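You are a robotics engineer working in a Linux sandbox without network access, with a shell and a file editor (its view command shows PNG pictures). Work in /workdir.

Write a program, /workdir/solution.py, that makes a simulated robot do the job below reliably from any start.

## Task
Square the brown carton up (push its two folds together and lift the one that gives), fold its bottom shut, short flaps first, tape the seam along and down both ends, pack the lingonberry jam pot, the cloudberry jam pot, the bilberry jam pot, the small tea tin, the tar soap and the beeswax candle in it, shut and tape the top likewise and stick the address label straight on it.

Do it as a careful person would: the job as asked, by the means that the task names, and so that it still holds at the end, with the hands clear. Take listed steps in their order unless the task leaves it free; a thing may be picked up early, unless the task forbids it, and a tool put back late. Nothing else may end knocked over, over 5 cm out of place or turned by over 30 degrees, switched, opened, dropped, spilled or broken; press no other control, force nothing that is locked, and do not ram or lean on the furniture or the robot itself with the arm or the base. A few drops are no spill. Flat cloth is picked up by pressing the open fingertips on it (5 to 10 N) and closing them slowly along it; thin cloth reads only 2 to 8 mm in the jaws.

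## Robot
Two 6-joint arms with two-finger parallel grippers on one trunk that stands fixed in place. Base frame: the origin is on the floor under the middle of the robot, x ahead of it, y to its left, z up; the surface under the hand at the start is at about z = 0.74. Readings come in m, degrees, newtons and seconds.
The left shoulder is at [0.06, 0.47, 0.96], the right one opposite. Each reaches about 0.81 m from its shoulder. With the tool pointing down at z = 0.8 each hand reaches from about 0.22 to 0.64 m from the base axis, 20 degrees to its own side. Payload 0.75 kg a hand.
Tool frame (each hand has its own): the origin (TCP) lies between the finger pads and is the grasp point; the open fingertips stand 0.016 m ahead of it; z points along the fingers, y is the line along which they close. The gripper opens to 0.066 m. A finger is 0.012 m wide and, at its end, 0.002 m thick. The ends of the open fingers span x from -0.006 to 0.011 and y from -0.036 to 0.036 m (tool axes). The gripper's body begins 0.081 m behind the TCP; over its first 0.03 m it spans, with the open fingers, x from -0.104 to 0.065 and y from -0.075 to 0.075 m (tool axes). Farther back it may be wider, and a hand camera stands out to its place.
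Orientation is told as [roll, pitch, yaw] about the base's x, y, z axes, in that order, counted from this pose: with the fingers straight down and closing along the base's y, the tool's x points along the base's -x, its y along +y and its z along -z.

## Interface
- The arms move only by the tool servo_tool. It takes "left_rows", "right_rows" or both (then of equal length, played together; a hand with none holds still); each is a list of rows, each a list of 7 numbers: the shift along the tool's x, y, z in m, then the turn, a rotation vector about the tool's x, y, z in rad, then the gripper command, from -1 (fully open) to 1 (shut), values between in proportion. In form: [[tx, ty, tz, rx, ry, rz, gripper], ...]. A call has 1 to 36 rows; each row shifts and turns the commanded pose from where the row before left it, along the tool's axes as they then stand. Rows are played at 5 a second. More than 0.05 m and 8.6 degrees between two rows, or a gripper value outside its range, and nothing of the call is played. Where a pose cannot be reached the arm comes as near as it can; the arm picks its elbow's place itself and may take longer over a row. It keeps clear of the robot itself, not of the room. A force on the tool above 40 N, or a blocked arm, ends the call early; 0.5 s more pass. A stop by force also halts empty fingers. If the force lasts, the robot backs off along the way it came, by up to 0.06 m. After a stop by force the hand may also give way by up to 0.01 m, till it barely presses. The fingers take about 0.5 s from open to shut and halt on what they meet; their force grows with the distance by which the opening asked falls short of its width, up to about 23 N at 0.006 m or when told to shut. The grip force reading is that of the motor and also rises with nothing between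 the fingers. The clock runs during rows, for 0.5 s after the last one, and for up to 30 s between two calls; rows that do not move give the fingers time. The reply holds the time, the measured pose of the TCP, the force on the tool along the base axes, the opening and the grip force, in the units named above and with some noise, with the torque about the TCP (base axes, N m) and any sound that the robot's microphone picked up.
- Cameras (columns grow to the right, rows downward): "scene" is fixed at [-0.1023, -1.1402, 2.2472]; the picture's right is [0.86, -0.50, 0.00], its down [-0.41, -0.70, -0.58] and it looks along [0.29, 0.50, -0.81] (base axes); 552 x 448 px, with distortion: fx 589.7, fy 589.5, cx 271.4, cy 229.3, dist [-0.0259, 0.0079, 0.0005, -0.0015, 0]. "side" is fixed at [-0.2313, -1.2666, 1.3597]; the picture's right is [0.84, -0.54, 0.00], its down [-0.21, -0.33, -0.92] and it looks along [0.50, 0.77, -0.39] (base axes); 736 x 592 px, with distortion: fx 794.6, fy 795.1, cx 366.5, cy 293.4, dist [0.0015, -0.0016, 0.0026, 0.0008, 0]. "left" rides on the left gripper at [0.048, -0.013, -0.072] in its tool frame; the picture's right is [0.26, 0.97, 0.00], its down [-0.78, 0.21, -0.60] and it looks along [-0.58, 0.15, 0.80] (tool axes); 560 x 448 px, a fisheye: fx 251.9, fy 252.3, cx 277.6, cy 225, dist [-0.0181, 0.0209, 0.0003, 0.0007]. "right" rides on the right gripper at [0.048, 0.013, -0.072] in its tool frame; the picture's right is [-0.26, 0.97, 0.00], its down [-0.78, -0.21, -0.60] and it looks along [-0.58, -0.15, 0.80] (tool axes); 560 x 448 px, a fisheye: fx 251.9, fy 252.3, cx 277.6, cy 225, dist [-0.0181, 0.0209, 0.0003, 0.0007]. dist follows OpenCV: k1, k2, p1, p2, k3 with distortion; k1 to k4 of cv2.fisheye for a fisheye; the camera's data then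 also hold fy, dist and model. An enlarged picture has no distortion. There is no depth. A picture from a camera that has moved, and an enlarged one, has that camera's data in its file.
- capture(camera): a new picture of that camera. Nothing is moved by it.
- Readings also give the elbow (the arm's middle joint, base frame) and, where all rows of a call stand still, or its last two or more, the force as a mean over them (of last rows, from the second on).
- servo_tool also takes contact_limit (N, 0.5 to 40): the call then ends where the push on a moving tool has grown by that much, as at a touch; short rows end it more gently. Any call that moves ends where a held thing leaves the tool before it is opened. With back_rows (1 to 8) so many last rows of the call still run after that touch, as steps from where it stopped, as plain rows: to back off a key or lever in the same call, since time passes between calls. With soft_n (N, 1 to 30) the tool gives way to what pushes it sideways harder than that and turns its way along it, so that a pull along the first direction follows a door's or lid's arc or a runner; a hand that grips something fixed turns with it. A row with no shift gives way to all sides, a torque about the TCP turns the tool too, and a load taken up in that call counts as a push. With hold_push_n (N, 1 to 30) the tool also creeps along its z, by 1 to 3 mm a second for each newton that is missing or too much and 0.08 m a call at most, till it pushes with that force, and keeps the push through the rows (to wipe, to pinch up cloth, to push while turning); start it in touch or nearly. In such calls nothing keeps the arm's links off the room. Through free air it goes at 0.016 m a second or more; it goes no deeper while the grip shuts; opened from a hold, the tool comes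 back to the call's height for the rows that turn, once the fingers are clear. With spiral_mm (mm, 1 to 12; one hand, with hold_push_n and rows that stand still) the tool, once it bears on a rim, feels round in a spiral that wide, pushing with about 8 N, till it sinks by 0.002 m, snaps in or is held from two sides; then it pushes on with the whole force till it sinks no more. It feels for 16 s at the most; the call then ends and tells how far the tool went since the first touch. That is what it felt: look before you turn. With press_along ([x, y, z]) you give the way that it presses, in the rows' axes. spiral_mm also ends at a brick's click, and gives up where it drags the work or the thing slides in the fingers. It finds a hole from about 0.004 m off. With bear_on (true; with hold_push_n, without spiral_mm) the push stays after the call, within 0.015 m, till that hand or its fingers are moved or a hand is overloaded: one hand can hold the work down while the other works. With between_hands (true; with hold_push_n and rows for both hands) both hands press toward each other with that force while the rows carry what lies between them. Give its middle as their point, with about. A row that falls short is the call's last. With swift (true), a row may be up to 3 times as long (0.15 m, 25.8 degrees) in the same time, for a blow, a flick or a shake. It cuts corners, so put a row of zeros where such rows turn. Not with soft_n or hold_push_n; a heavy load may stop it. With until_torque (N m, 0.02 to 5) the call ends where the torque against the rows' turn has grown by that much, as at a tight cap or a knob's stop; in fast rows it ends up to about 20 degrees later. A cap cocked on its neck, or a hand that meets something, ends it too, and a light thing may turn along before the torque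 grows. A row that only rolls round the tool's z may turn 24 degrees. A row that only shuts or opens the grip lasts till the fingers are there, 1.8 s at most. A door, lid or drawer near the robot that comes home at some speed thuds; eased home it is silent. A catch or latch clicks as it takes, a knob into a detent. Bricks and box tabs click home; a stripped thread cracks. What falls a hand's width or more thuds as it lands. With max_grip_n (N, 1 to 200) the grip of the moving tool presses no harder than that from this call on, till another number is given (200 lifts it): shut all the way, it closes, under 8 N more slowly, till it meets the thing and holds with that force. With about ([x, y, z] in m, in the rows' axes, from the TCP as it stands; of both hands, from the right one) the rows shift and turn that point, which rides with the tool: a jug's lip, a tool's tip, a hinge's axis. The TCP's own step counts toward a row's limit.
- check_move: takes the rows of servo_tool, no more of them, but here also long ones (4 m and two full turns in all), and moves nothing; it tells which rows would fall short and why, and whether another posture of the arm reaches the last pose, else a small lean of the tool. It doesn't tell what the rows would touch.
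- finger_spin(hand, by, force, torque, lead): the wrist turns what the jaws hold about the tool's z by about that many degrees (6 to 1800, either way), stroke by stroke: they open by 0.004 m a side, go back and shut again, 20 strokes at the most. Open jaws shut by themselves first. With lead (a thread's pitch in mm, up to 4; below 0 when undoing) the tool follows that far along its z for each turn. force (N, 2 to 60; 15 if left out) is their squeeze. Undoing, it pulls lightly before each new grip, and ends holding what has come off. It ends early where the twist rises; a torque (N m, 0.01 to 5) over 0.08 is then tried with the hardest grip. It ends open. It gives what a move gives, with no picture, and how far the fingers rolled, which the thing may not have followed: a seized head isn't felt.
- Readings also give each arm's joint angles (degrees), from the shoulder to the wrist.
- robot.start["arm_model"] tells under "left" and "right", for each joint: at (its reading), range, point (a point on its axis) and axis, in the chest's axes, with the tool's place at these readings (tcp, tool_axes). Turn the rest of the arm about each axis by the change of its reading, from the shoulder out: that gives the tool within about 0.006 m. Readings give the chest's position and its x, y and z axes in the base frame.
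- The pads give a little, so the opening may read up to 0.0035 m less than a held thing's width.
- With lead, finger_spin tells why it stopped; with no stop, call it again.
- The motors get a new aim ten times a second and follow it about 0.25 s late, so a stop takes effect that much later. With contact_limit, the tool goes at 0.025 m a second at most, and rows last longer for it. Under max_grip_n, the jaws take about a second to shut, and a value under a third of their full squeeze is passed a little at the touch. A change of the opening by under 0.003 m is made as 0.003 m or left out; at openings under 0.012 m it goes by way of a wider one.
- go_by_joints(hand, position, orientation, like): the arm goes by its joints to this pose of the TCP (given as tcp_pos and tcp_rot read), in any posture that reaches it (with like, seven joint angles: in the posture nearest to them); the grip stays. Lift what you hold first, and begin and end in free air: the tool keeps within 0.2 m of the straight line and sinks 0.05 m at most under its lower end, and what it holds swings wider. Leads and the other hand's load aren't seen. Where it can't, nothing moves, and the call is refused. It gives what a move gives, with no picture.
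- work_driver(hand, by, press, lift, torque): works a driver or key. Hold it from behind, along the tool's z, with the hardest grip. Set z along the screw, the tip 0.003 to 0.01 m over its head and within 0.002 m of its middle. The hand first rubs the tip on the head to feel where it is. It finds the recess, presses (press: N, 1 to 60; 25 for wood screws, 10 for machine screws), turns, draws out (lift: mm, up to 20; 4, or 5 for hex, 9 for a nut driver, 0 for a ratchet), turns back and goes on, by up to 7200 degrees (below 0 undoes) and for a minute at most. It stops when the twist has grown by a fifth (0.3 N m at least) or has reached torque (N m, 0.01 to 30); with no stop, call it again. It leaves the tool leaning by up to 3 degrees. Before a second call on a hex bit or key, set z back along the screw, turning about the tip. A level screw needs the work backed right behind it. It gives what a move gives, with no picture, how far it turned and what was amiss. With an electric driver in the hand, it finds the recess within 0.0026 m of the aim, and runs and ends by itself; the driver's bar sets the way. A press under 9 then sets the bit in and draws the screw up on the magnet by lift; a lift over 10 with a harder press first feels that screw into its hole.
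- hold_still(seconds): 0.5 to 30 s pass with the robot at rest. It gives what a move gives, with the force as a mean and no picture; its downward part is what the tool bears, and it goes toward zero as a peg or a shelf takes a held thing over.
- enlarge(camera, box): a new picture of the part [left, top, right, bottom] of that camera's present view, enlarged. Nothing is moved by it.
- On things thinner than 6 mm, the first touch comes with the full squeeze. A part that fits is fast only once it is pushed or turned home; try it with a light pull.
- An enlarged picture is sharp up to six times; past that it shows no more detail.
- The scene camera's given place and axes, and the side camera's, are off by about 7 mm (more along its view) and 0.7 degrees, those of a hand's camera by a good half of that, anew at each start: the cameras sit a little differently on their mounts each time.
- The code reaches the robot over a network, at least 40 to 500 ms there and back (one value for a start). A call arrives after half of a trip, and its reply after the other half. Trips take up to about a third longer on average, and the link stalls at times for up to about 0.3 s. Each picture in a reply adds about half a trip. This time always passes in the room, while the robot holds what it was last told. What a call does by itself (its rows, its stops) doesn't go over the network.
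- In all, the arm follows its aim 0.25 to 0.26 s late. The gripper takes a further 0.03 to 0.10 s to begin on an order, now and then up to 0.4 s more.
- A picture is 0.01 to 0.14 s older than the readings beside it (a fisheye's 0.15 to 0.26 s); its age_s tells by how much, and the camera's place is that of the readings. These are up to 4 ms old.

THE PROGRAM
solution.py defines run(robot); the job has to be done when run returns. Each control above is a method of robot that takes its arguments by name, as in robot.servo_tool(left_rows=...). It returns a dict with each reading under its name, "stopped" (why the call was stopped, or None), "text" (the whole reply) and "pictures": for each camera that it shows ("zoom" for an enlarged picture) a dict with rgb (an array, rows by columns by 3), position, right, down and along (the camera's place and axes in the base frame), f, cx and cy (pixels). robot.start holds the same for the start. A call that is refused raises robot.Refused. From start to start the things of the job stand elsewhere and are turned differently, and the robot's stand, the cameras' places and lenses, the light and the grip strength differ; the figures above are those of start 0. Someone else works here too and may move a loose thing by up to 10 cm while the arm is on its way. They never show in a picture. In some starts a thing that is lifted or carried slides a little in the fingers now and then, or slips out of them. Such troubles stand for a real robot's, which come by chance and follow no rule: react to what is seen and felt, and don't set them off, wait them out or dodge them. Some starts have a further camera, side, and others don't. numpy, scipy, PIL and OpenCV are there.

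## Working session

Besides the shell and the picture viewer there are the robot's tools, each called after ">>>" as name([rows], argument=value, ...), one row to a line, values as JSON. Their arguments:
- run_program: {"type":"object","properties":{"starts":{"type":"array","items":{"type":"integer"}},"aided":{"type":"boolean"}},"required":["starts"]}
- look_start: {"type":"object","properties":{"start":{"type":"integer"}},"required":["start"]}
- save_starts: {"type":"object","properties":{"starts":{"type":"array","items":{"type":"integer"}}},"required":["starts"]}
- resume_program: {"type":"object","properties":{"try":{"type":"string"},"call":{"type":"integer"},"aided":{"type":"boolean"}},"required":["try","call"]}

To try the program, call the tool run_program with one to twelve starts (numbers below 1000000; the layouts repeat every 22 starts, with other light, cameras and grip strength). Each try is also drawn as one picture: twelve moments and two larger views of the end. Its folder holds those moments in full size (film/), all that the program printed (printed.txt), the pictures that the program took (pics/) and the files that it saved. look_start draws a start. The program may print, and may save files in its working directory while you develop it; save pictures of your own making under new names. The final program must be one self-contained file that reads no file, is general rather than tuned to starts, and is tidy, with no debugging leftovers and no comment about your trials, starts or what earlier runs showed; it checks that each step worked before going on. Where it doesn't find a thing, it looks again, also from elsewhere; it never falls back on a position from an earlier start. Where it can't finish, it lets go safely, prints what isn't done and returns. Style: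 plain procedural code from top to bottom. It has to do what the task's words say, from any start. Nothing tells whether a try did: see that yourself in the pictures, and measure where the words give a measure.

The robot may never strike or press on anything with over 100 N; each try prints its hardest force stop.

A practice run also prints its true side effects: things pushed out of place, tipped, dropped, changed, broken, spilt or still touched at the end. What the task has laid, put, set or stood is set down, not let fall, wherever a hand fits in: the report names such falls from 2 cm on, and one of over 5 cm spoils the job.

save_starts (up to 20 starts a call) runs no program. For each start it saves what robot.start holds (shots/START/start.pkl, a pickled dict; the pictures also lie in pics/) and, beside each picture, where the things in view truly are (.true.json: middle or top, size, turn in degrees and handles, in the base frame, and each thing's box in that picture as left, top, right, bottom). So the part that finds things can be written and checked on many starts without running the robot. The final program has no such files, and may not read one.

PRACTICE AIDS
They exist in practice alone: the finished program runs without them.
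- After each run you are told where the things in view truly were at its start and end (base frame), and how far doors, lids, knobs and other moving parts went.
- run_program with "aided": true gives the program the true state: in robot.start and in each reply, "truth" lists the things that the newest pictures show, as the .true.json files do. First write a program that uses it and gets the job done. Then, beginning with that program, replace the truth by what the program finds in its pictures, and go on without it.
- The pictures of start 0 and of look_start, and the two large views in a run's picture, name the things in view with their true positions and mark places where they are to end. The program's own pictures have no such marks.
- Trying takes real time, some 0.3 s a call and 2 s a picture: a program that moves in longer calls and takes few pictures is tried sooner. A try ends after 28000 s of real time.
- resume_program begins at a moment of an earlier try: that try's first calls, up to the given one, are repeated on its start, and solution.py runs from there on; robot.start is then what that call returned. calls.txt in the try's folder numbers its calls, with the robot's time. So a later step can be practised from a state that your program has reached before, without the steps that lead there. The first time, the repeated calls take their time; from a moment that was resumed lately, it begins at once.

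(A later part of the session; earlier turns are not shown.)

View /workdir/runs/117_start0/scene.png

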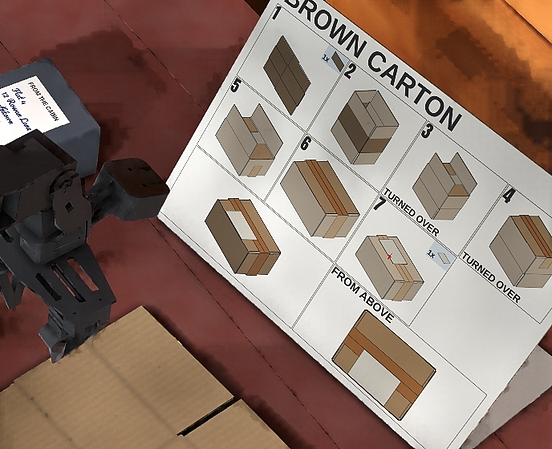

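View /workdir/runs/117_start0/side.png

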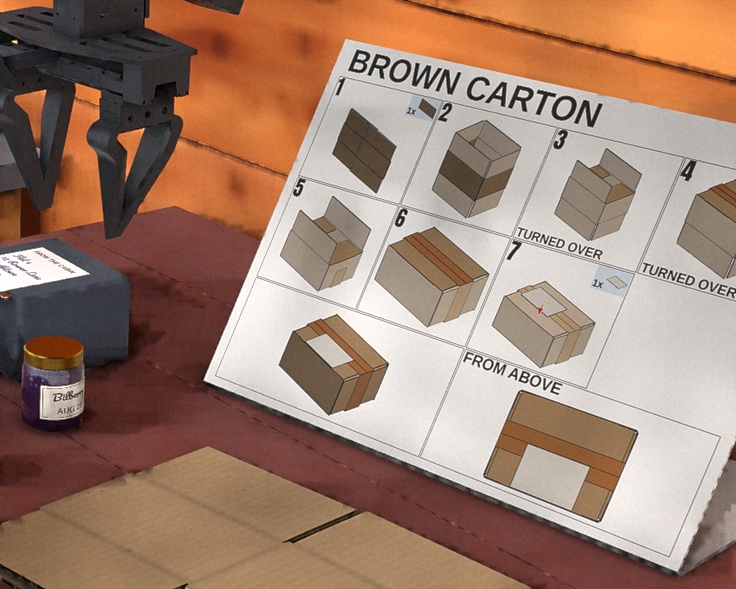

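```bash
cd /workdir; cat src/a_motion.py
```

```text
"""Squares up a flat carton, seals its bottom, packs it, seals its top and labels it."""
import math

import cv2
import numpy as np
from scipy.linalg import block_diag
from scipy.optimize import linear_sum_assignment
from scipy.spatial.transform import Rotation

X, Y, Z = np.eye(3)
HANDS = ('left', 'right')
OPEN, SHUT = -1.0, 1.0
TABLE = 0.74
STRAIGHT_DOWN = np.diag([-1.0, 1.0, -1.0])
SHOULDER = {'left': np.array([0.06, 0.47, 0.96]), 'right': np.array([0.06, -0.47, 0.96])}
UPPER_ARM, FOREARM, WRIST_TO_TCP = 0.3058, 0.3, 0.1997
JOINT_LOW = np.array([-175, -100, -5, -172, -100, -172])
JOINT_HIGH = np.array([175, 68, 160, 172, 122, 172])
JOINT_SIGN = {'left': np.array([-1, 1, 1, -1, 1, -1]), 'right': np.ones(6)}

S = {}  # the robot, its newest readings, what the hands were told and where things were seen


class GiveUp(Exception):
    """A step could not be done."""


# ---------------------------------------------------------------- geometry

def vec(*values):
    return np.array(values, float)


def unit(v):
    return v / np.linalg.norm(v)


def heading(az):
    return vec(math.cos(math.radians(az)), math.sin(math.radians(az)), 0)


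def axes_of(az):
    return heading(az), heading(az + 90)


def sloping(direction, degrees):
    return math.cos(math.radians(degrees)) * direction + math.sin(math.radians(degrees)) * Z


def azimuth(v):
    return float(np.degrees(np.arctan2(v[1], v[0])))


def wrap(angle, period=360):
    return (angle + period / 2) % period - period / 2


def spin(rotvec):
    return cv2.Rodrigues(np.asarray(rotvec, float))[0]


def rotvec_of(R):
    return cv2.Rodrigues(R)[0].ravel()


def turn(axis, degrees):
    return spin(axis * math.radians(degrees))


def pointing(az, pitch=90, roll=0):
    """Tool axes for fingers that point to az, pitch below level. Roll 0 has the hand's camera below them."""
    return turn(Z, az) @ turn(Y, pitch - 90) @ STRAIGHT_DOWN @ turn(Z, -roll)


def grip_for(gap):
    return float(np.clip(1 - gap / 0.033, OPEN, SHUT))


def raised(pose, by):
    return (pose[0] + by * Z, *pose[1:])


def between(a, b, steps):
    """The poses from a (left out) to b."""
    rv = rotvec_of(a[1].T @ b[1])
    return [(a[0] + (b[0] - a[0]) * k / steps, a[1] @ spin(rv * k / steps)) for k in range(1, steps + 1)]


def steps_for(a, b, length, degrees):
    angle = np.degrees(np.linalg.norm(rotvec_of(a[1].T @ b[1])))
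    return max(1, int(np.ceil(max(np.linalg.norm(b[0] - a[0]) / length, angle / degrees) - 1e-6)))


# ---------------------------------------------------------------- the arms

def postures(hand, p, R):
    """The wrist's distance from the shoulder and the two sets of joint angles that reach a pose."""
    x, y, z = (p - WRIST_TO_TCP * R[:, 2] - SHOULDER[hand]).tolist()
    reach = math.sqrt(x * x + y * y + z * z)
    m = min(max(reach, 0.05), UPPER_ARM + FOREARM - 1e-4)
    waist, rise = math.atan2(y, x), math.atan2(z, math.hypot(x, y))
    lift = rise + math.acos((UPPER_ARM ** 2 + m * m - FOREARM ** 2) / (2 * UPPER_ARM * m))
    slope = math.acos((FOREARM ** 2 + m * m - UPPER_ARM ** 2) / (2 * FOREARM * m)) - rise
    cw, sw, cs, ss = math.cos(waist), math.sin(waist), math.cos(slope), math.sin(slope)
    M = (np.array([[cw * cs, sw * cs, -ss], [-sw, cw, 0], [cw * ss, sw * ss, cs]]) @ R).tolist()
    bend, twist = math.atan2(math.hypot(M[1][2], M[2][2]), M[0][2]), math.atan2(M[1][2], -M[2][2])
    ct, st = math.cos(twist), math.sin(twist)
    roll = math.atan2(math.sin(bend) * M[0][1] + math.cos(bend) * (ct * M[2][1] - st * M[1][1]), ct * M[1][1] + st * M[2][1])
    waist, lift, slope, twist, bend, roll = map(math.degrees, (waist, lift, slope, twist, bend, roll))
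    arm = [waist, 78.8 - lift, slope + 11.2 + lift]
    return reach, np.array([arm + [twist, bend, roll], arm + [wrap(twist + 180), -bend, wrap(roll + 180)]])


def pose_of(hand, q):
    """The tool's pose at these joint angles."""
    lift = 78.8 - q[1]
    slope = q[2] - 11.2 - lift
    wrist = SHOULDER[hand] + UPPER_ARM * sloping(heading(q[0]), lift) + FOREARM * sloping(heading(q[0]), -slope)
    R = turn(Z, q[0]) @ turn(Y, slope) @ turn(X, q[3]) @ turn(Y, q[4]) @ turn(X, q[5]) @ np.c_[-Z, Y, X]
    return wrist + WRIST_TO_TCP * R[:, 2], R


def nearest_posture(hand, p, R, like):
    reach, options = postures(hand, p, R)
    changes = wrap(options - like)
    return reach, like + changes[np.abs(changes).sum(axis=1).argmin()]


def ease(reach, q):
    """How far a posture is from the joints' ends, full stretch and a straight wrist, in about degrees."""
    return min((0.6 - reach) * 500, np.minimum(q - JOINT_LOW, JOINT_HIGH - q).min(), abs(q[4]) - 9)


def in_reach(hand, pose, reach=0.585):
    """A pose, drawn toward the shoulder at its height as far as the arm's length asks."""
    x, y, z = pose[0] - WRIST_TO_TCP * pose[1][:, 2] - SHOULDER[hand]
    excess = max(0, 1 - math.sqrt(max(reach ** 2 - z * z, 0.01)) / math.hypot(x, y))
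    return (pose[0] - excess * vec(x, y, 0), *pose[1:])


def ease_along(hand, q, ways):
    """The least ease on the path through ways, for an arm that starts in posture q."""
    least = 90.0
    for a, b in zip([ways[0]] + list(ways), ways):
        for p, R in between(a, b, steps_for(a, b, 0.04, 10)):
            reach, q = nearest_posture(hand, p, R, q)
            least = min(least, ease(reach, q))
    return least


def best_posture(hand, ways):
    """The ease of a path and the posture to begin it in."""
    now = joints(hand)
    rated = [(ease_along(hand, q, ways), q) for q in postures(hand, *ways[0][:2])[1]]
    return max(rated, key=lambda r: min(r[0], 12) - 0.01 * np.abs(r[1] - now).max())


def call(name, **args):
    reply = getattr(S['robot'], name)(**args)
    if 'left_tcp_pos' in reply:
        S['now'] = reply
    S['heard'] += ' '.join(line for line in reply['text'].split('\n') if line.startswith('heard'))
    return reply


def joints(hand):
    return np.delete(np.array(S['now'][hand + '_joint angles'], float), 2) * JOINT_SIGN[hand]


def read_tool(hand):
    R = Rotation.from_euler('xyz', S['now'][hand + '_tcp_rot'], degrees=True).as_matrix()
    return np.array(S['now'][hand + '_tcp_pos'], float), R @ STRAIGHT_DOWN


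def offset_pose(hand, pose, q, offsets):
    """Where a pose that rides on the hand gets to when the arm's joints and its foot are off by offsets."""
    (p0, R0), (p1, R1) = pose_of(hand, q), pose_of(hand, q + offsets[:6])
    return p1 + R1 @ R0.T @ (pose[0] - p0) + offsets[6:9], R1 @ R0.T @ pose[1]


def tool(hand):
    """The tool's true pose, as far as the pictures have shown how the readings err."""
    return offset_pose(hand, read_tool(hand), joints(hand), S['offsets'][hand])


def as_read(hand, pose, q):
    """What the readings say when the tool truly is at a pose, in posture q."""
    return offset_pose(hand, pose, q, -S['offsets'][hand])


def gap(hand):
    return S['now'][hand + '_finger_gap']


def reset_aim(hand, aim, told):
    S['aim'][hand], S['told'][hand], S['bias'][hand] = aim, told, np.zeros(6)


def move(left=None, right=None, speed=0.15, rate=38, rest=1, **options):
    """Lead the hands through lists of (position, axes[, grip]). Tells whether they were not stopped."""
    ways = {h: w for h, w in zip(HANDS, (left, right)) if w}
    rows, q = {h: [] for h in ways}, {h: joints(h) for h in ways}
    for i in range(max(map(len, ways.values()))):
        goals = {}
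        for h, w in ways.items():
            p, R, *grip = w[min(i, len(w) - 1)]
            for pose in between(S['aim'][h], (p, R), steps_for(S['aim'][h], (p, R), 0.04, 10)):
                q[h] = nearest_posture(h, *pose, q[h])[1]
            S['aim'][h] = (p, R)
            S['grip'][h] = grip[0] if grip else S['grip'][h]
            p, R = as_read(h, (p, R), q[h])
            goals[h] = (p + S['bias'][h][:3], spin(S['bias'][h][3:]) @ R)
        steps = max(steps_for(S['told'][h], goals[h], speed / 5, rate / 5) for h in ways)
        for h in ways:
            for p, R in between(S['told'][h], goals[h], steps):
                p0, R0 = S['told'][h]
                rows[h].append([*map(float, R0.T @ (p - p0)), *map(float, rotvec_of(R0.T @ R)), S['grip'][h]])
                S['told'][h] = (p, R)
    for h in ways:
        rows[h] += [[0.0] * 6 + [S['grip'][h]]] * rest
    for i in range(0, max(map(len, rows.values())), 36):
        reply = call('servo_tool', **{h + '_rows': r[i:i + 36] for h, r in rows.items()}, **options)
        if reply['stopped'] or 'out of reach' in reply['text']:
            for h in ways:
                reset_aim(h, tool(h), read_tool(h))
            return False
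    return True


def go(hand, *ways, **options):
    return move(**{hand: list(ways)}, **options)


def shift(hand, *offsets, **options):
    """Move the aim by offsets, each counted from where it is now."""
    p, R = S['aim'][hand]
    return go(hand, *[(p + d, R) for d in offsets], **options)


def set_grip(hand, grip, rest=4):
    return go(hand, (*S['aim'][hand], grip), rest=rest)


def press_down(hand, push, offset, **options):
    """Move by an offset while the robot keeps a downward push. The aim follows as the tool creeps down."""
    p, R = S['aim'][hand]
    done = go(hand, (p + offset, R), hold_push_n=push, press_along=(R.T @ -Z).tolist(), **options)
    crept = tool(hand)[0][2] - S['aim'][hand][0][2]
    S['aim'][hand], S['told'][hand] = raised(S['aim'][hand], crept), raised(S['told'][hand], crept)
    return done


def let_up(hand, by=0.06):
    """Lift a hand that has pressed down. The robot aimed deeper than it was told, so the lag is taken anew."""
    if shift(hand, by * Z, speed=0.1):
        trim(hand, gain=1)


def trim(hand, free=None, gain=0.85):
    """The joints are soft: from now on, ask for as much more as the tool fell short, except along free."""
    (p, R), (q, Q) = S['aim'][hand], tool(hand)
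    short = p - q
    if free is not None:
        short -= free * (short @ free)
    S['bias'][hand] = S['bias'][hand] + gain * np.r_[short, rotvec_of(R @ Q.T)]


def detour(hand, goal, q):
    """By how much to rise first and to come down last, so that a move by the joints clears what stands on the table."""
    blocks, now, rated = obstacles(), S['aim'][hand], []
    wanted = min(0.05, room_for(now, blocks) - 0.008, room_for(goal, blocks) - 0.008)
    for up, down in ((0, 0), (0.06, 0), (0, 0.06), (0.06, 0.06), (0.12, 0), (0, 0.12), (0.12, 0.06), (0.06, 0.12), (0.12, 0.12), (0.2, 0.12), (0.12, 0.2)):
        ends = []
        for pose, like, by in ((now, joints(hand), up), (goal, q, down)):
            reach, options = postures(hand, *raised(pose, by)[:2])
            nearest = options[np.abs(options - like).sum(axis=1).argmin()]
            ends += [nearest] if by == 0 or ease(reach, nearest) > 0 else []
        if len(ends) == 2:
            room = min(room_for(pose_of(hand, ends[0] + s * (ends[1] - ends[0])), blocks) for s in np.linspace(0.05, 0.95, 15))
            rated.append((room, up, down))
            if room > wanted:
                break
    return max(rated)[1:]


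def swing_to(hand, pose, q):
    """Go by the joints to a pose, in the posture nearest to q. Tells whether there was a way."""
    told = as_read(hand, pose, nearest_posture(hand, *pose, q)[1])
    rpy = Rotation.from_matrix(told[1] @ STRAIGHT_DOWN).as_euler('xyz', degrees=True)
    try:
        call('go_by_joints', hand=hand, position=told[0].tolist(), orientation=rpy.tolist(),
             like=np.insert(q * JOINT_SIGN[hand], 2, 0).tolist())
    except S['robot'].Refused:
        return False
    reset_aim(hand, pose, told)
    return True


def travel(hand, *ways):
    """Go through free air to the first of ways, in the posture that suits all of them."""
    q = best_posture(hand, ways)[1]
    up, down = detour(hand, ways[0][:2], q) if 'goods' in S else (0, 0)
    if up:
        shift(hand, up * Z, rest=0)
    if len(ways[0]) > 2 and ways[0][2] != S['grip'][hand]:
        set_grip(hand, ways[0][2], rest=0)
    goal = raised(ways[0], down)[:2]
    if not swing_to(hand, goal, q):
        start, options = joints(hand), postures(hand, *goal)[1]
        end = options[np.abs(options - q).sum(axis=1).argmin()]
        for part in (start + s * (end - start) for s in (1 / 3, 2 / 3, 1)):
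            part[4] = math.copysign(max(abs(part[4]), 8), part[4])
            if not swing_to(hand, pose_of(hand, part), part):
                raise GiveUp(f'the {hand} arm finds no way')
    if down:
        go(hand, ways[0])


def begin(robot):
    S.update(robot=robot, now=robot.start, heard='', aim={}, told={}, bias={}, grip={h: OPEN for h in HANDS},
             offsets={h: np.zeros(15) for h in HANDS}, doubt=first_doubt(), tone=dict.fromkeys(HANDS, TABLE_TONE),
             flaps=dict(ALL_OPEN))
    for hand in HANDS:
        reset_aim(hand, tool(hand), read_tool(hand))
```

```bash
cd /workdir; cat src/z_run.py; cat dev/ALL; cat dev/ts.py; cat dev/tp.py; cat dev/mk.py; python3 dev/ts.py 116
```

```text
# ---------------------------------------------------------------- the job

def let_go():
    """Take the hands off the work, put the gun back and park them."""
    for hand in HANDS:
        if tool(hand)[0][2] < 1:
            if not (hand == 'right' and S.get('gun in hand')):
                set_grip(hand, OPEN)
            lift_off(hand, 0.12)
    if S.get('gun in hand') and holding_gun():
        go('right', roller_pose(-0.05, -0.2, 0.07, 10))
        put_gun_back()
    for hand in HANDS:
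        park(hand)


def shut_top():
    S['box place'] = S['top place']
    park('left')
    splay_flaps(['left', 'right'])  # so that the short ones pass between them
    find_box()
    shut_flaps()


def run(robot):
    begin(robot)
    steps = [('finding the things', survey), ('making room', clear_work_area), ('squaring the carton up', square_up),
             ('standing it up', stand_up), ('folding its bottom shut', shut_flaps), ('taping its bottom', tape_seam),
             ('turning it over', turn_over), ('packing it', pack), ('folding its top shut', shut_top),
             ('taping its top', tape_seam), ('labelling it', stick_label)]
    try:
        while steps:
            steps[0][1]()
            del steps[0]
        print('The box is packed, taped and labelled.')
    except (GiveUp, robot.Refused) as trouble:
        print(f'Stopped: {trouble}. Not done: ' + ', '.join(name for name, _ in steps) + '.')
    try:
        let_go()
    except (GiveUp, robot.Refused) as trouble:
        print(f'The hands could not be parked: {trouble}.')
survey;clear_work_area;square_up;stand_up;shut_flaps;tape_seam;turn_over;pack;shut_top;tape_seam;stick_label# sounds per taping
import glob,re,sys,os
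for r in sys.argv[1:]:
  for d in sorted(glob.glob(f'/workdir/runs/{r}_start*' if '_' not in r else f'/workdir/runs/{r}')):
    t=open(d+'/log.txt').read()
    for k,seg in enumerate(re.split(r'==== *',t)):
        if not seg.startswith(('tape_seam','x_')): continue
        L=seg.split('\n'); o=[]
        for i,l in enumerate(L):
            m=re.search(r"heard: ([a-z, ]*)",l)
            if m and ('rip' in m[1] or 'snap' in m[1]):
                fn=re.search(r't\d+ (?:T )?(\w+):',L[i+1])[1]; nxt=re.search(r'\[ *(-?\d+)\. +(-?\d+)\. +(-?\d+)\.\]',L[i+2])
                s=m[1].replace('snap','S').replace('rip','').replace(', ','+')
                o.append(s+{'press_on_wall':'W','press_down':'','cut_tape':'C'}.get(fn,fn[:6])+(nxt[3 if fn!='press_down' else 1] if nxt else ''))
            if re.match(r'wall -?1 False',l): o.append('x')
        print(os.path.basename(d).replace('_start',':'),' '.join(o))
# rectified views of tape: top + near wall after taping, and near wall after the flip
exec(open('/workdir/dev/bc.py').read())
def rect(v,origin,du,dv,nu,nv):
    P=origin+np.arange(nu)[None,:,None]*du+np.arange(nv)[:,None,None]*dv
    uv=project(v,P.reshape(-1,3)).reshape(nv,nu,2).astype(np.float32)
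    return cv2.remap(v['rgb'][...,::-1],uv[...,0],uv[...,1],cv2.INTER_CUBIC)
def strips(run):
    out=[]
    for c in bcases(run):
        site=c['site'].split(':')[1]
        if site not in('put_gun_back','roll_box'): continue
        V=bload(c); ang=[90,*(S['flaps'][k] for k in FLAPS)]
        s=fit(V,{'box':vec(*c['true'],c['az'],*ang)})['box'][0]; p,az=place_of(s); e,f=axes_of(az); H=S['crease']; k=0.0015
        top=rect(V[0],p+H*Z+0.12*e+0.045*f,-k*f,-k*e,60,152)
        walls=[rect(v,p+H*Z-0.108*e+0.045*f,-k*f,-k*Z,60,70) for v in V]
        out.append(np.vstack([top*(site!='roll_box')]+walls))
    im=np.hstack(out+[np.zeros((292,60,3),np.uint8)]*(3-len(out))+[np.full((292,4,3),255,np.uint8)]).copy(); cv2.putText(im,run[:3]+':'+run.split('start')[1],(60,70),0,.42,(0,255,255),1); return im
if __name__=='__main__':
    R=[os.path.basename(d) for r in sys.argv[1:] for d in sorted(glob.glob(f'/workdir/runs/{r}_start*'))]
    I=[strips(r) for r in R]; I+=[0*I[0]]*(-len(I)%8)
    cv2.imwrite('/tmp/m.png',np.vstack([np.hstack(I[i:i+8]) for i in range(0,len(I),8)]))
# mk.py 'stage;stage' [run call] : builds solution.py = src/*.py + dev/aid.py + dev/x.py ; mk.py final : src only, dev calls stripped
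import sys,glob,os,re,pickle,json
src='\n\n'.join(open(f).read() for f in sorted(glob.glob('/workdir/src/*.py')))
if sys.argv[1]!='final':
    res=None
    if len(sys.argv)>2:
        d,=glob.glob(f'/workdir/runs/{sys.argv[2] if chr(95) in sys.argv[2] else sys.argv[2]+chr(42)}'); n=int(sys.argv[3])
        k=max(k for k in (int(f.split('_')[-1][:-3]) for f in glob.glob(d+'/state_*.pk')) if k<=n); s,dev=pickle.load(open(f'{d}/state_{k}.pk','rb'))
        if k<n:
            P=[(int(os.path.basename(f).split('_')[0][1:]),f) for f in glob.glob(d+'/p[0-9]*.json')]; P=sorted(p for p in P if k<p[0]<=n+int(os.environ.get('AHEAD',0)))
            if P: s.update({a:pickle.loads(bytes.fromhex(b)) for a,b in json.load(open(P[-1][1]))['S'].items()})
            dev['n']=n; dev['sync']=True
        res=pickle.dumps((s,dev)); print(d,k,n)
    src+=open('/workdir/dev/aid.py').read()+'\n'+open('/workdir/dev/x.py').read()+open('/workdir/dev/exp.py').read()+f"\nSTAGES={sys.argv[1].split(';')!r}\nRESUME={res!r}\nPEEK={os.environ.get('PEEK','')!r}\n"
else:
    src=re.sub(r'(?m)^ *(log|peek\w*)\(.*\)\n','',src)
open(os.environ.get('OUT','/workdir/solution.py'),'w').write(src)
116:115 W-15 83 74 46 35 21 7 -18 -30 -50 -62 -90 W-15 SC
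116:115 W-16 85 65 53 39 11 -1 -14 -37 -49 -72 -85 -117 W-14 SC
116:120 W-15 83 68 38 25 11 -2 -26 -38 -61 -74 -98 W-12 SC
116:120 W-14 86 70 55 42 27 3 -11 -34 -43 -71 -81 -94 W-14 SC
116:121 W-15 S+87 66 39 25 12 -0 -25 -36 -59 -71 -97 W-14 SC
116:121 W-15 85 82 56 41 28 2 -11 -23 -47 -58 -84 -95 W-13 SC
116:122 W-14 89 67 51 34 8 -4 -17 -41 -52 -75 -88 W4 SC
116:122 W-14 88 71 58 29 17 3 -20 -33 -56 -68 -81 -104 W-14 SC
116:123 W-15 84 61 48 33 10 -3 -29 -39 -53 -77 -90 W-15 SC
116:123 W-16 84 63 51 24 11 -3 -27 -39 -63 -75 -108 W-13 SC
116:124 W-16 84 63 49 35 11 -2 -28 -41 -64 -76 -88 W-13 SC
116:124 W-15 84 78 53 35 25 11 -13 -26 -52 -63 -87 W-14 SC
116:125 W-15 86 67 40 28 16 -11 -24 -37 -60 -80 -92 W-12 SC
116:125 W-14 88 72 58 44 18 4 -8 -33 -43 -68 -79 -114 W-14 SC
116:126 W-14 85 65 50 24 12 -1 -25 -38 -62 -73 -95 W-13 SC
116:126 W-14 85 67 54 39 26 1 -11 -36 -48 -59 -83 -95 W-14 SC
116:127 W-16 84 63 50 24 12 -12 -24 -38 -62 -75 -98 W-15 SC
116:127 W-16 85 80 52 38 26 0 -11 -37 -49 -61 -84 -96 W-14 SC
116:128 x W-12 88 68 53 40 27 1 -12 -31 -59 -78 -98 W-14 SC
116:128 W-15 86 81 55 40 28 2 -12 -25 -48 -59 -82 -96 W-14 SC
116:129 x W-13 64 44 30 19 -7 -20 -44 -53 -78 -90 S+W-15 SC
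116:129 x W-12 88 70 55 30 16 2 -22 -32 -57 -69 -92 W-16 SC
116:130 W-15 84 63 49 25 11 -2 -28 -41 -63 -72 -96 W-13 SC
116:130 W-16 87 71 53 38 14 2 -13 -35 -47 -71 -84 -115 W-14 SC
```

```bash
cd /workdir; grep -n -A14 'def peek_roller' dev/*.py | head -40; cat dev/exp.py | head -60; ls runs/116_start120/state_* runs/116_start121/state_* runs/116_start122/state_* runs/116_start129/state_* | tr '\n' ' '
```

```text
dev/dry.py:70:def peek_roller(): pass
dev/dry.py-71-def peek_label(*a): pass
dev/dry.py-72-def holding_gun(): return True
dev/dry.py-73-def gun_has_slid(): return False
dev/dry.py-74-def shows_tape(height):
dev/dry.py-75-    look_at('right', S['box'][0] + height / 2 * Z, S['box'][1] + 45, 60, 0.34); return not any(f.name=='turn_over' for f in traceback.extract_stack())
dev/dry.py-76-_gap=gap
dev/dry.py-77-def gap(h): return 0 if DEV['stage']=='stick_label' else _gap(h)
dev/dry.py-78-def ripped():
dev/dry.py-79-    names=[f.name for f in traceback.extract_stack()]; S['heard']='snap'
dev/dry.py-80-    if 'press_on_wall' in names: return abs(roller_place()[0])<LONG+0.004
dev/dry.py-81-    return 1
dev/dry.py-82-_sg=shift_good
dev/dry.py-83-def shift_good(n,*a):
dev/dry.py-84-    b=S['goods'][n][0]; _sg(n,*a); log('MOVE',n[:5],b[:2].round(2),S['goods'][n][0][:2].round(2))
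--
dev/dry_old.py:63:def peek_roller(): pass
dev/dry_old.py-64-def label_askew(h): return 0
dev/dry_old.py-65-def peek_label(): pass
dev/dry_old.py-66-def find_label(h): pass
dev/dry_old.py-67-_po=pop_open
dev/dry_old.py-68-def pop_open(h): _po(h); return True
dev/dry_old.py-69-_tw=tape_wall
dev/dry_old.py-70-def tape_wall(*a): press_on_wall(*a,3)
dev/dry_old.py-71-_rp=ripped
dev/dry_old.py-72-def ripped(): return 1 if 'roll_along' in [f.name for f in traceback.extract_stack()] else 0
dev/dry_old.py-73-_sg=shift_good
dev/dry_old.py-74-def shift_good(n,*a):
dev/dry_old.py-75-    b=S['goods'][n][0]; _sg(n,*a); log('MOVE',n[:5],b[:2].round(2),S['goods'][n][0][:2].round(2))
dev/dry_old.py-76-''',G)
dev/dry_old.py-77-    if os.path.exists('/workdir/dev/dryx.py'): exec(open('/workdir/dev/dryx.py').read(),G)
--
dev/x.py:54:def peek_roller():
dev/x.py-55-    if 'roller' not in PEEK or not DEV['T']: return log('   roller read',(roller_place()*1000).round())
dev/x.py-56-    c,az=S['box']; a=roller_place(); snap(c+a[0]*heading(az)+(S['crease']+0.05)*Z,0.36)
dev/x.py-57-    if 'red tape gun' not in DEV['last']: snap(c+a[0]*heading(az)+(S['crease']+0.05)*Z,0.36,('scene',))
dev/x.py-58-    r=true_roller()
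dev/x.py-59-    if r: log('   ROLLER true',(r[0]*1000+vec(0,0,12)).round(),'lean %.0f tilt %d yaw %.0f'%r[1:4],'read',(a*1000).round(),'box',r[4].round(3),r[5])
dev/x.py-60-
dev/x.py-61-_fb,_ft=find_box,find_tube

def zoom():
    call('enlarge', camera='right', box=[250, 60, 470, 236])
    T=DEV.get('last',{}); log('   flap', {k:round(t['now']) for k,t in T.items() if 'top flap' in k and 'now' in t}, T.get('inside',{}).get('top'))
def exp(cuts):
    S['box']=(vec(.373,-.11,TABLE),-5.836)
    steps = [(0, 0.06), (0, 0.015)] + [(a, np.interp(a, [30, 60], [-0.013, -0.007])) for a in range(0, 101, 10)]
    steps += [(80, 0.005), (60, 0.02), (55, 0.12)]
    path = [far_flap_pose(*short_crease(LOW, 1), *step) for step in steps]
    zoom()
    for a,b in zip(cuts,cuts[1:]):
        go('right', *path[a:b], speed=0.04 if a<13 else 0.08); log('  step',steps[b-1]); zoom()
def shot(tag):
    call('capture', camera='right'); snap(tool('right')[0]-0.05*Z,0.4,('scene',)); t=DEV['last'].get('red tape gun')
    log('  SHOT',tag, t and (t['tilt'],t['centre'],t['handles']), tool('right')[0].round(3), gap('right'), S['now']['right_gripper_force'])
def exp2():
    shot('as is')
    for n in (19,16,13,10):
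        go('right', S['aim']['right'], rest=6, max_grip_n=n); shot(n)
    go('right', S['aim']['right'], rest=4, max_grip_n=200); shot('full')
def exp3():
    S['gun in hand']=True; S['cant']=0
    swing_gun(roller_pose(0.06, -0.2, 0.08, 10)); shot('swung')
    put_gun_back(); shot('put back')
    take_gun(); shot('taken')
    swing_gun(roller_pose(0.06, -0.2, 0.08, 10)); shot('swung')
def flaps_now(tag):
    snap(S['box'][0]+LOW*Z,0.3,('scene',)); T=DEV.get('last',{}); log('  FLAPS',tag, {k:round(t['now']) for k,t in T.items() if 'top flap' in k and 'now' in t})
def exp4():
    S['box']=(vec(.373,-.11,TABLE),-5.836)
    for end in (1,-1):
        steps = [(0, 0.06), (0, 0.015)] + [(a, np.interp(a, [30, 60], [-0.013, -0.007])) for a in np.linspace(0, 90 if end > 0 else 95, 11)]
        steps += [(80, 0.005), (60, 0.02), (55, 0.12)]
        path = [(far_flap_pose if end > 0 else near_flap_pose)(*short_crease(LOW, end), *step) for step in steps]
        if end<0: travel('right', *path); go('right', path[1])
        go('right', *path[2:-3], speed=0.04); flaps_now('down')
        go('right', *path[-3:], speed=0.08); flaps_now('up')
def exp5():
    S['box']=(vec(.373,-.11,TABLE),-5.836)
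    P=lambda *s: far_flap_pose(*short_crease(LOW, 1), *s)
    S['aim']['right']=P(100,-0.007)[:2]; S['told']['right']=as_read('right',S['aim']['right'],joints('right'))
    zoom(); flaps_now('start')
    for s in ((80,0.005),(60,0.02),(57,0.045)):
        go('right',P(*s),speed=0.08); zoom(); flaps_now(s)
def exp6(*lasts):
    S['box']=(vec(.373,-.11,TABLE),-5.836)
    P=lambda *s: far_flap_pose(*short_crease(LOW, 1), *s)
    S['aim']['right']=P(0,0.015)[:2]; S['told']['right']=as_read('right',S['aim']['right'],joints('right'))
    for k,last in enumerate(lasts):
        steps=[(a, np.interp(a, [30, 60], [-0.013, -0.007])) for a in np.linspace(0, last, 11) if k==0 or a>55]
        go('right',*[P(*s) for s in steps],speed=0.04); flaps_now(('down',last))
        go('right',P(80,0.005),P(60,0.02),P(57,0.05),speed=0.08); flaps_now('up'); log('  box z',DEV['T']['right wall']['centre'][2])
        if DEV['T']['right wall']['centre'][2]>0.795: break
def exp7(*lifts):
    S['box']=(vec(.373,-.11,TABLE),-5.836)
    P=lambda *s: far_flap_pose(*short_crease(LOW, 1), *s)
    S['aim']['right']=P(0,0.015)[:2]; S['told']['right']=as_read('right',S['aim']['right'],joints('right'))
    for k,lift in enumerate(lifts):
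        go('right',P(0,0.015))
        go('right',P(0,lift),speed=0.04)
runs/116_start120/state_123.pk runs/116_start120/state_237.pk runs/116_start120/state_251.pk runs/116_start120/state_29.pk runs/116_start120/state_300.pk runs/116_start120/state_390.pk runs/116_start120/state_419.pk runs/116_start120/state_545.pk runs/116_start120/state_621.pk runs/116_start120/state_707.pk runs/116_start120/state_752.pk runs/116_start121/state_186.pk runs/116_start121/state_200.pk runs/116_start121/state_249.pk runs/116_start121/state_29.pk runs/116_start121/state_338.pk runs/116_start121/state_367.pk runs/116_start121/state_574.pk runs/116_start121/state_650.pk runs/116_start121/state_736.pk runs/116_start121/state_772.pk runs/116_start121/state_82.pk runs/116_start122/state_194.pk runs/116_start122/state_209.pk runs/116_start122/state_258.pk runs/116_start122/state_29.pk runs/116_start122/state_381.pk runs/116_start122/state_410.pk runs/116_start122/state_594.pk runs/116_start122/state_670.pk runs/116_start122/state_759.pk runs/116_start122/state_795.pk runs/116_start122/state_82.pk runs/116_start129/state_199.pk runs/116_start129/state_214.pk runs/116_start129/state_263.pk runs/116_start129/state_29.pk runs/116_start129/state_385.pk runs/116_start129/state_414.pk runs/116_start129/state_568.pk runs/116_start129/state_644.pk runs/116_start129/state_762.pk runs/116_start129/state_798.pk runs/116_start129/state_98.pk 8:- tape gun .307x.125x.058 lying on its side right of the carton
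```

```bash
cd /workdir; awk '/==== *tape_seam/{n++} n==1' runs/116_start122/log.txt | sed -n '1,400p' | cut -c1-190 | grep -n -E 'wall|press_on|heard|top|cut|====' | sed -n '1,110p'
```

```text
1:====  tape_seam 258 t534 09:13:06
17:[273] t573 press_on_wall:2042 r p [ 0.527 -0.111  1.086] e [  8   0 -14] [-1  1  0] b [ 2  1 18] F [21  9  0] gap 22 j [ 27  29  57  40  70 -77]
18:[274] t574 press_on_wall:2042 r p [ 0.522 -0.111  1.096] e [ 8  0 -5] [0 0 0] b [ 2  1 27] F [20 10  0] gap 22 j [ 27  28  58  40  70 -78]
19:[275] t576 press_on_wall:2042 r p [ 0.518 -0.112  1.098] e [ 8  0 -3] [0 0 0] b [ 2  1 30] F [20 10  1] gap 22 j [ 27  27  60  40  69 -78]
20:[276] t577 press_on_wall:2042 r p [ 0.512 -0.111  1.1  ] e [7 0 0] [0 0 0] b [ 2  1 32] F [ 9  5 -5] gap 22 j [ 27  26  61  40  69 -78]
21:[277] t578 press_on_wall:2042 r p [ 0.507 -0.111  1.101] e [7 1 1] [0 0 0] b [ 2  0 32] F [18  9  1] gap 22 j [ 28  24  63  40  68 -78]
22:[278] t579 press_on_wall:2042 r p [ 0.502 -0.112  1.1  ] e [ 7 -1  0] [0 0 0] b [ 2  0 31] F [20  9  0] gap 22 j [ 28  23  65  40  67 -78]
23:[279] t580 press_on_wall:2042 r p [ 0.499 -0.112  1.102] e [ 9 -1  1] [0 0 0] b [ 2  0 31] F [18  9 -1] gap 22 j [ 28  22  66  40  67 -79]
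24:[280] t582 press_on_wall:2042 r p [ 0.496 -0.114  1.101] e [11 -3  0] [ 0 -1  0] b [ 2  1 30] F [19  8  0] gap 22 j [ 28  21  68  40  66 -80]
25:[281] t583 press_on_wall:2042 r p [ 0.493 -0.115  1.103] e [14 -3  3] [ 0 -1  0] b [ 3  3 30] F [19 10  1] gap 22 j [ 28  21  68  40  66 -80]
26:[282] t584 press_on_wall:2042 r p [ 0.491 -0.115  1.102] e [16 -4  1] [ 0 -1  0] b [ 3  5 29] F [20  9  0] gap 22 j [ 28  20  69  41  66 -80]
27:[283] t585 press_on_wall:2042 r p [ 0.487 -0.114  1.101] e [17 -2  1] [ 0 -1  0] b [ 3  7 28] F [20  8  0] gap 22 j [ 29  20  70  41  65 -80]
28:[284] t587 press_on_wall:2042 r p [ 0.482 -0.112  1.101] e [18 -1  1] [ 0 -1  0] b [ 3  8 28] F [11  2 -6] gap 22 j [ 29  19  71  41  65 -80]
29:[285] !! ['heard: rip']
30:[285] t588 press_on_wall:2042 r p [ 0.478 -0.112  1.102] e [18 -1  2] [ 0 -1  0] b [ 3  9 27] F [20  8 -1] gap 22 j [ 29  18  72  41  65 -80]
32:wall 1 True 8 0
33:wall at -0.015832957969628594 0.007017047242301605
37:[289] !! ['heard: rip']
41:   top found 0 [90.  8.  8.]
45:   top at [90.  1.  7.] 0
47:   top at [82.  2.  7.] 0
49:   top at [54. 11.  9.] 0
74:[316] !! ['heard: rip']
76:   top found 2 [67. 44.  9.]
79:   top at [64. 40.  9.] 0
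80:[319] !! ['heard: rip']
82:   top at [51. 37.  9.] 1
83:[320] !! ['heard: rip']
85:   top at [34. 38.  9.] 1
87:   top at [21. 39.  9.] 0
88:[322] !! ['heard: rip']
90:   top at [ 8. 39.  9.] 1
97:[328] !! ['heard: rip']
99:   top at [-4. 38.  9.] 1
100:[329] !! ['heard: rip']
102:   top at [-17.  38.   9.] 1
104:   top at [-28.  37.   9.] 0
105:[331] !! ['heard: rip']
107:   top at [-41.  36.   9.] 1
108:[332] !! ['heard: rip']
110:   top at [-52.  38.   9.] 1
112:   top at [-64.  37.   9.] 0
113:[334] !! ['heard: rip']
115:   top at [-75.  38.   9.] 1
116:[335] !! ['heard: rip']
118:   top at [-88.  37.   9.] 1
130:[345] t689 press_on_wall:2042 r p [ 0.092 -0.048  1.027] e [-1  1 -5] [-1  0  0] b [-11  11  43] F [-1  6 -5] gap 22 j [107  -4 125 -92  48  38]
131:[346] t690 press_on_wall:2042 r p [ 0.098 -0.048  1.026] e [ 0  1 -6] [-1  0  0] b [-11  11  46] F [-4 11 -6] gap 22 j [106  -5 126 -92  46  38]
132:[347] t691 press_on_wall:2042 r p [ 0.1   -0.047  1.03 ] e [-3  2 -2] [0 0 0] b [-11  10  50] F [-4 10 -5] gap 22 j [105  -5 126 -93  46  38]
133:[348] t693 press_on_wall:2042 r p [ 0.102 -0.048  1.032] e [-7  1  0] [0 0 1] b [-11   9  51] F [-6 10 -4] gap 22 j [105  -6 126 -93  45  38]
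134:[349] t694 press_on_wall:2042 r p [ 0.103 -0.049  1.033] e [-11   0   1] [0 0 1] b [-11   8  51] F [-4  9 -4] gap 22 j [105  -6 126 -93  45  38]
135:[350] t695 press_on_wall:2042 r p [ 0.104 -0.048  1.034] e [-15   1   2] [0 0 1] b [-11   8  50] F [-6  6 -4] gap 22 j [104  -6 126 -94  44  38]
136:[351] t696 press_on_wall:2042 r p [ 0.104 -0.048  1.034] e [-19   2   2] [0 0 1] b [-11   7  49] F [-10   8  -1] gap 22 j [104  -6 126 -94  44  38]
137:[352] t698 press_on_wall:2042 r p [ 0.105 -0.048  1.035] e [-23   1   3] [0 0 1] b [-11   6  48] F [-11   5  -2] gap 22 j [104  -6 126 -94  44  37]
138:[353] t699 press_on_wall:2042 r p [ 0.105 -0.048  1.036] e [-28   1   4] [0 0 1] b [-11   6  46] F [-12   6   3] gap 22 j [104  -6 126 -94  44  37]
140:[354] t700 press_on_wall:2052 r p [ 0.106 -0.053  1.038] e [-27   3   6] [1 0 1] b [-11   6  46] F [-11  10   3] gap 22 j [104  -8 127 -94  44  38]
141:[355] t702 press_on_wall:2052 r p [ 0.107 -0.058  1.04 ] e [-26   5   7] [1 0 1] b [-11   6  46] F [-11  10   5] gap 22 j [104  -9 128 -94  44  38]
142:[356] t703 press_on_wall:2052 r p [ 0.108 -0.066  1.041] e [-25   5   9] [1 0 2] b [-11   6  46] F [-11   9   6] gap 22 j [104 -10 130 -94  44  38]
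143:[357] t705 press_on_wall:2052 r p [ 0.114 -0.074  1.041] e [-19   4   9] [ 0 -2  2] b [-11   6  46] F [-9  9  4] gap 22 j [104 -12 131 -95  45  36]
144:[358] !! ['heard: rip']
145:[358] t706 press_on_wall:2052 r p [ 0.114 -0.08   1.042] e [-19   4  10] [ 0 -2  1] b [-11   6  46] F [-8  9  5] gap 22 j [104 -13 132 -94  45  36]
147:wall -1 True 61 0
148:[359] t713 cut_tape:2132 r p [ 0.183 -0.07   1.083] e [-1 -3  2] [ 0  0 -3] b [-11   6  46] F [1 1 0] gap 22 j [ 79 -14 114 -21  35 -16]
149:cut low False
150:[360] t716 cut_tape:2135 r p [ 0.219 -0.072  1.182] e [ 0 -5 -6] [-1  0 -3] b [-11   6  46] F [ -4  -8 -12] gap 22 j [ 68 -11  90   0  58 -32]
151:cut False
152:[361] t719 cut_tape:2139 r p [ 0.12  -0.074  1.076] e [ 0 -4  2] [ 0  0 -3] b [-11   6  46] F [1 1 0] gap 22 j [ 99 -15 121 -64  43  19]
153:[362] !! ['heard: snap']
154:[362] t726 cut_tape:2132 r p [ 0.185 -0.069  1.073] e [ 1 -3 -8] [-2  0 -3] b [-11   6  46] F [ 3 11 -1] gap 22 j [ 78 -14 114 -21  36 -16]
155:cut low True
156:[363] t729 cut_tape:2135 r p [ 0.218 -0.07   1.181] e [-1 -3 -6] [-1  0 -3] b [-11   6  46] F [ -4  -8 -12] gap 22 j [ 68 -11  90   0  58 -31]
157:cut True
175:====  turn_over 381 t770 09:18:34
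222:====  pack 410 t835 09:19:59
399:[572] !! ['stopped in row 4 (right hand): the held thing left the tool; the commanded pose is now the measured one']
```

```bash
cd /workdir; sed -n 25,60p dev/x.py | cut -c1-260; grep -n -A16 'def snap' dev/aid.py | cut -c1-240; grep -n -A22 'def look_at' src/b_zfind.py; grep -n -A14 'def move_hold' src/d_carton.py; grep -n 'def x_' dev/exp.py
```

```text
    globals()[name]=f
def tell_goods(n0): return ' | '.join(n[:4]+' '+off_by(p,fresh_truth(n,n0),0,180*(n==SOAP)) for n,p in S['goods'].items())
def tell_carton(n0):
    t=fresh_truth('brown carton',n0); w=fresh_truth('right wall',n0)
    return off_by(S['carton'],t)+' wall %.0f/%s'%(S['wall angle'],w and w['now'])+' at %s %.0f'%(S['carton'][0][:2],S['carton'][1])
def tell_thing(n0,hand,name): return name+' '+off_by(S[name],fresh_truth({'gun':'red tape gun','label':'address label'}[name],n0),90*(name=='label'))
def tell_box(n0,*a,**k):
    T=DEV['T']; t,b=fresh_truth('brown carton',n0),fresh_truth('back wall',n0); high=S['crease']==HIGH
    if t and b: d=off_by(S['box'],dict(name='carton',centre=(flat(t)+flat(b))/2,yaw=t['yaw']),0,180)+' tilt %d'%t['tilt']
    else: d='?'
    names=dict(zip(('far','near','left','right'),('left','right','front','back') if high else ('right','left','front','back')))
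    fl={k:fresh_truth(f"{n} {'bottom' if high else 'top'} flap",n0) for k,n in names.items()}
    return d+' '+' '.join('%s%.0f/%s'%(k[0],S['flaps'][k],'%.0f'%fl[k]['now'] if fl[k] else '?') for k in names)+' at %s %.0f'%(S['box'][0][:2],S['box'][1])
shadow('survey',lambda n0: ' | '.join([tell_goods(n0),tell_carton(n0),tell_thing(n0,0,'gun'),tell_thing(n0,0,'label')]))
shadow('find_goods',tell_goods)
shadow('find_good',lambda n0,hand,name: name[:4]+' '+off_by(S['goods'][name],fresh_truth(name,n0),0,180*(name==SOAP)))
shadow('find_carton',tell_carton); shadow('find_tube',tell_carton); shadow('still_there',tell_thing); shadow('find_box',tell_box)
def true_gun(t):
    from scipy.optimize import least_squares
    c=vec(*t['centre']); h=vec(*t['handles'][0]); R0=tool('right')[1]@GUN_IN_HAND.T
    def res(v):
        R=spin(v)@R0
        return np.r_[(c+R@vec(-0.094,-0.0175,0)-h)/0.0007,(np.degrees(np.arccos(R[2,2]))-t['tilt'])/0.4,wrap(azimuth(R[:,0])-t['yaw'])/1.0,v/0.3]
    return c,spin(least_squares(res,np.zeros(3)).x)@R0
def true_roller():
    t=DEV['last'].get('red tape gun'); T=DEV['T']
    if not t: return None
    g,R=true_gun(t); b=T['brown carton']; az=wrap(b['yaw'],180); c=(flat(b)+flat(T['back wall']))/2; e,f=axes_of(az); d=g+R@vec(0.1415,-0.0505,0)-c
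    return vec(d@e,d@f,d[2]-S['crease']-0.014),np.degrees(np.arctan2(R[:,0]@e,-R[2,0])),t['tilt'],wrap(azimuth(R[:,2])+90-az),c,az
def peek_roller():
    if 'roller' not in PEEK or not DEV['T']: return log('   roller read',(roller_place()*1000).round())
    c,az=S['box']; a=roller_place(); snap(c+a[0]*heading(az)+(S['crease']+0.05)*Z,0.36)
    if 'red tape gun' not in DEV['last']: snap(c+a[0]*heading(az)+(S['crease']+0.05)*Z,0.36,('scene',))
    r=true_roller()
    if r: log('   ROLLER true',(r[0]*1000+vec(0,0,12)).round(),'lean %.0f tilt %d yaw %.0f'%r[1:4],'read',(a*1000).round(),'box',r[4].round(3),r[5])

51:def snap(P, size=0.4, cams=('side',)):
52-    for c in cams:
53-        if c not in DEV['cams']: c = 'scene'
54-        p = DEV['cams'][c]; d = np.asarray(P) - p['position']; z = d @ p['along']
55-        u = p['cx'] + p['f'] * (d @ p['right']) / z; v = p['cy'] + p['f'] * (d @ p['down']) / z; k = p['f'] * size / z / 2
56-        W, H = (736, 592) if c == 'side' else (552, 448)
57-        u, v = np.clip(u, 20, W - 20), np.clip(v, 20, H - 20)
58-        call('enlarge', camera=c, box=[int(max(0, u - k * 1.2)), int(max(0, v - k)), int(min(W, u + k * 1.2)), int(min(H, v + k))])
59-    T = DEV.get('last', {}); b = T.get('brown carton', {})
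60-    log('  @%d' % DEV['n'], ' '.join(''.join(w[0] for w in k.split()[:2]).replace('bw', 'K').replace('lw', 'L').replace('rw', 'R') + '=%.0f' % t['now'] for k, t in sorted(T.items()) if 'now' in t), b.get('centre'), b.get('yaw'), b.get('t
61-def run(robot):
62-    begin(robot)
63-    if RESUME:
64-        s, d = pickle.loads(RESUME); S.update(s); DEV.update(d)
65-        if DEV.pop('sync',0):
66-            S['now']=robot.start
67-            for h in HANDS: reset_aim(h,tool(h),read_tool(h)); S['grip'][h]=OPEN if gap(h)>0.06 else SHUT
258:def look_at(hand, target, az, pitch, distance):
259-    """A picture from about that way: from the nearest one that the arm takes with ease."""
260-    turns = [pointing(az + aside, pitch + steeper) for aside in (0, -15, 15, -30, 30) for steeper in (0, 10, -8)]
261-    turns += [pointing(azimuth(target - SHOULDER[hand]), flatter) for flatter in (70, 60, 50, 40)]
262-    travel(hand, max(((target - distance * R[:, 2], R, OPEN) for R in turns), key=lambda pose: min(best_posture(hand, [pose])[0], 3)))
263-    return look(hand)
264-
265-
266-def find_near(hand, name, place, middle, views):
267-    """Make a thing out round its last place in these views, else with more of them from above."""
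268-    for az, pitch in ((0, 90), (60, 65), (-60, 65), (None, None)):
269-        state, support = locate(views, name, place, 0.13, 35) if views else (None, 0)
270-        log('  ', name, state, round(support, 2))
271-        if support > 0.6:
272-            return place_of(state)
273-        if az is not None:
274-            views.append(look_at(hand, middle - 0.02 * X, az, pitch, 0.29))
275-    raise GiveUp(f'lost sight of the {name}')
276-
277-
278-def find_carton():
279-    O, az = S['carton']
280-    S['carton'] = find_near('right', 'flat', (O, az), O + 0.075 * heading(az), [])
351:def move_hold(height, along, over):
352-    let_up('left')
353-    go('left', lid_pose(height, along, over, 0.04), lid_pose(height, along, over, 0.012))
354-    hold_lid(height, along, over)
355-
356-
357-def splay_flaps(names):
358-    """Bend flaps a little outward."""
359-    c, az = S['box']
360-    for name in names:
361-        k = FLAPS.index(name)
362-        out, half = heading(az + 90 * k - 90), (SHORT, LONG)[k % 2]
363-        path = [tip_at(c + across * out + (S['crease'] + up) * Z, pointing(az + 90), SHUT) for across, up in (
364-            (0.4 * half, 0.14), (0.4 * half, 0.055), (half + 0.012, 0.055), (0.4 * half, 0.055))]
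365-        if name == names[0]:
```

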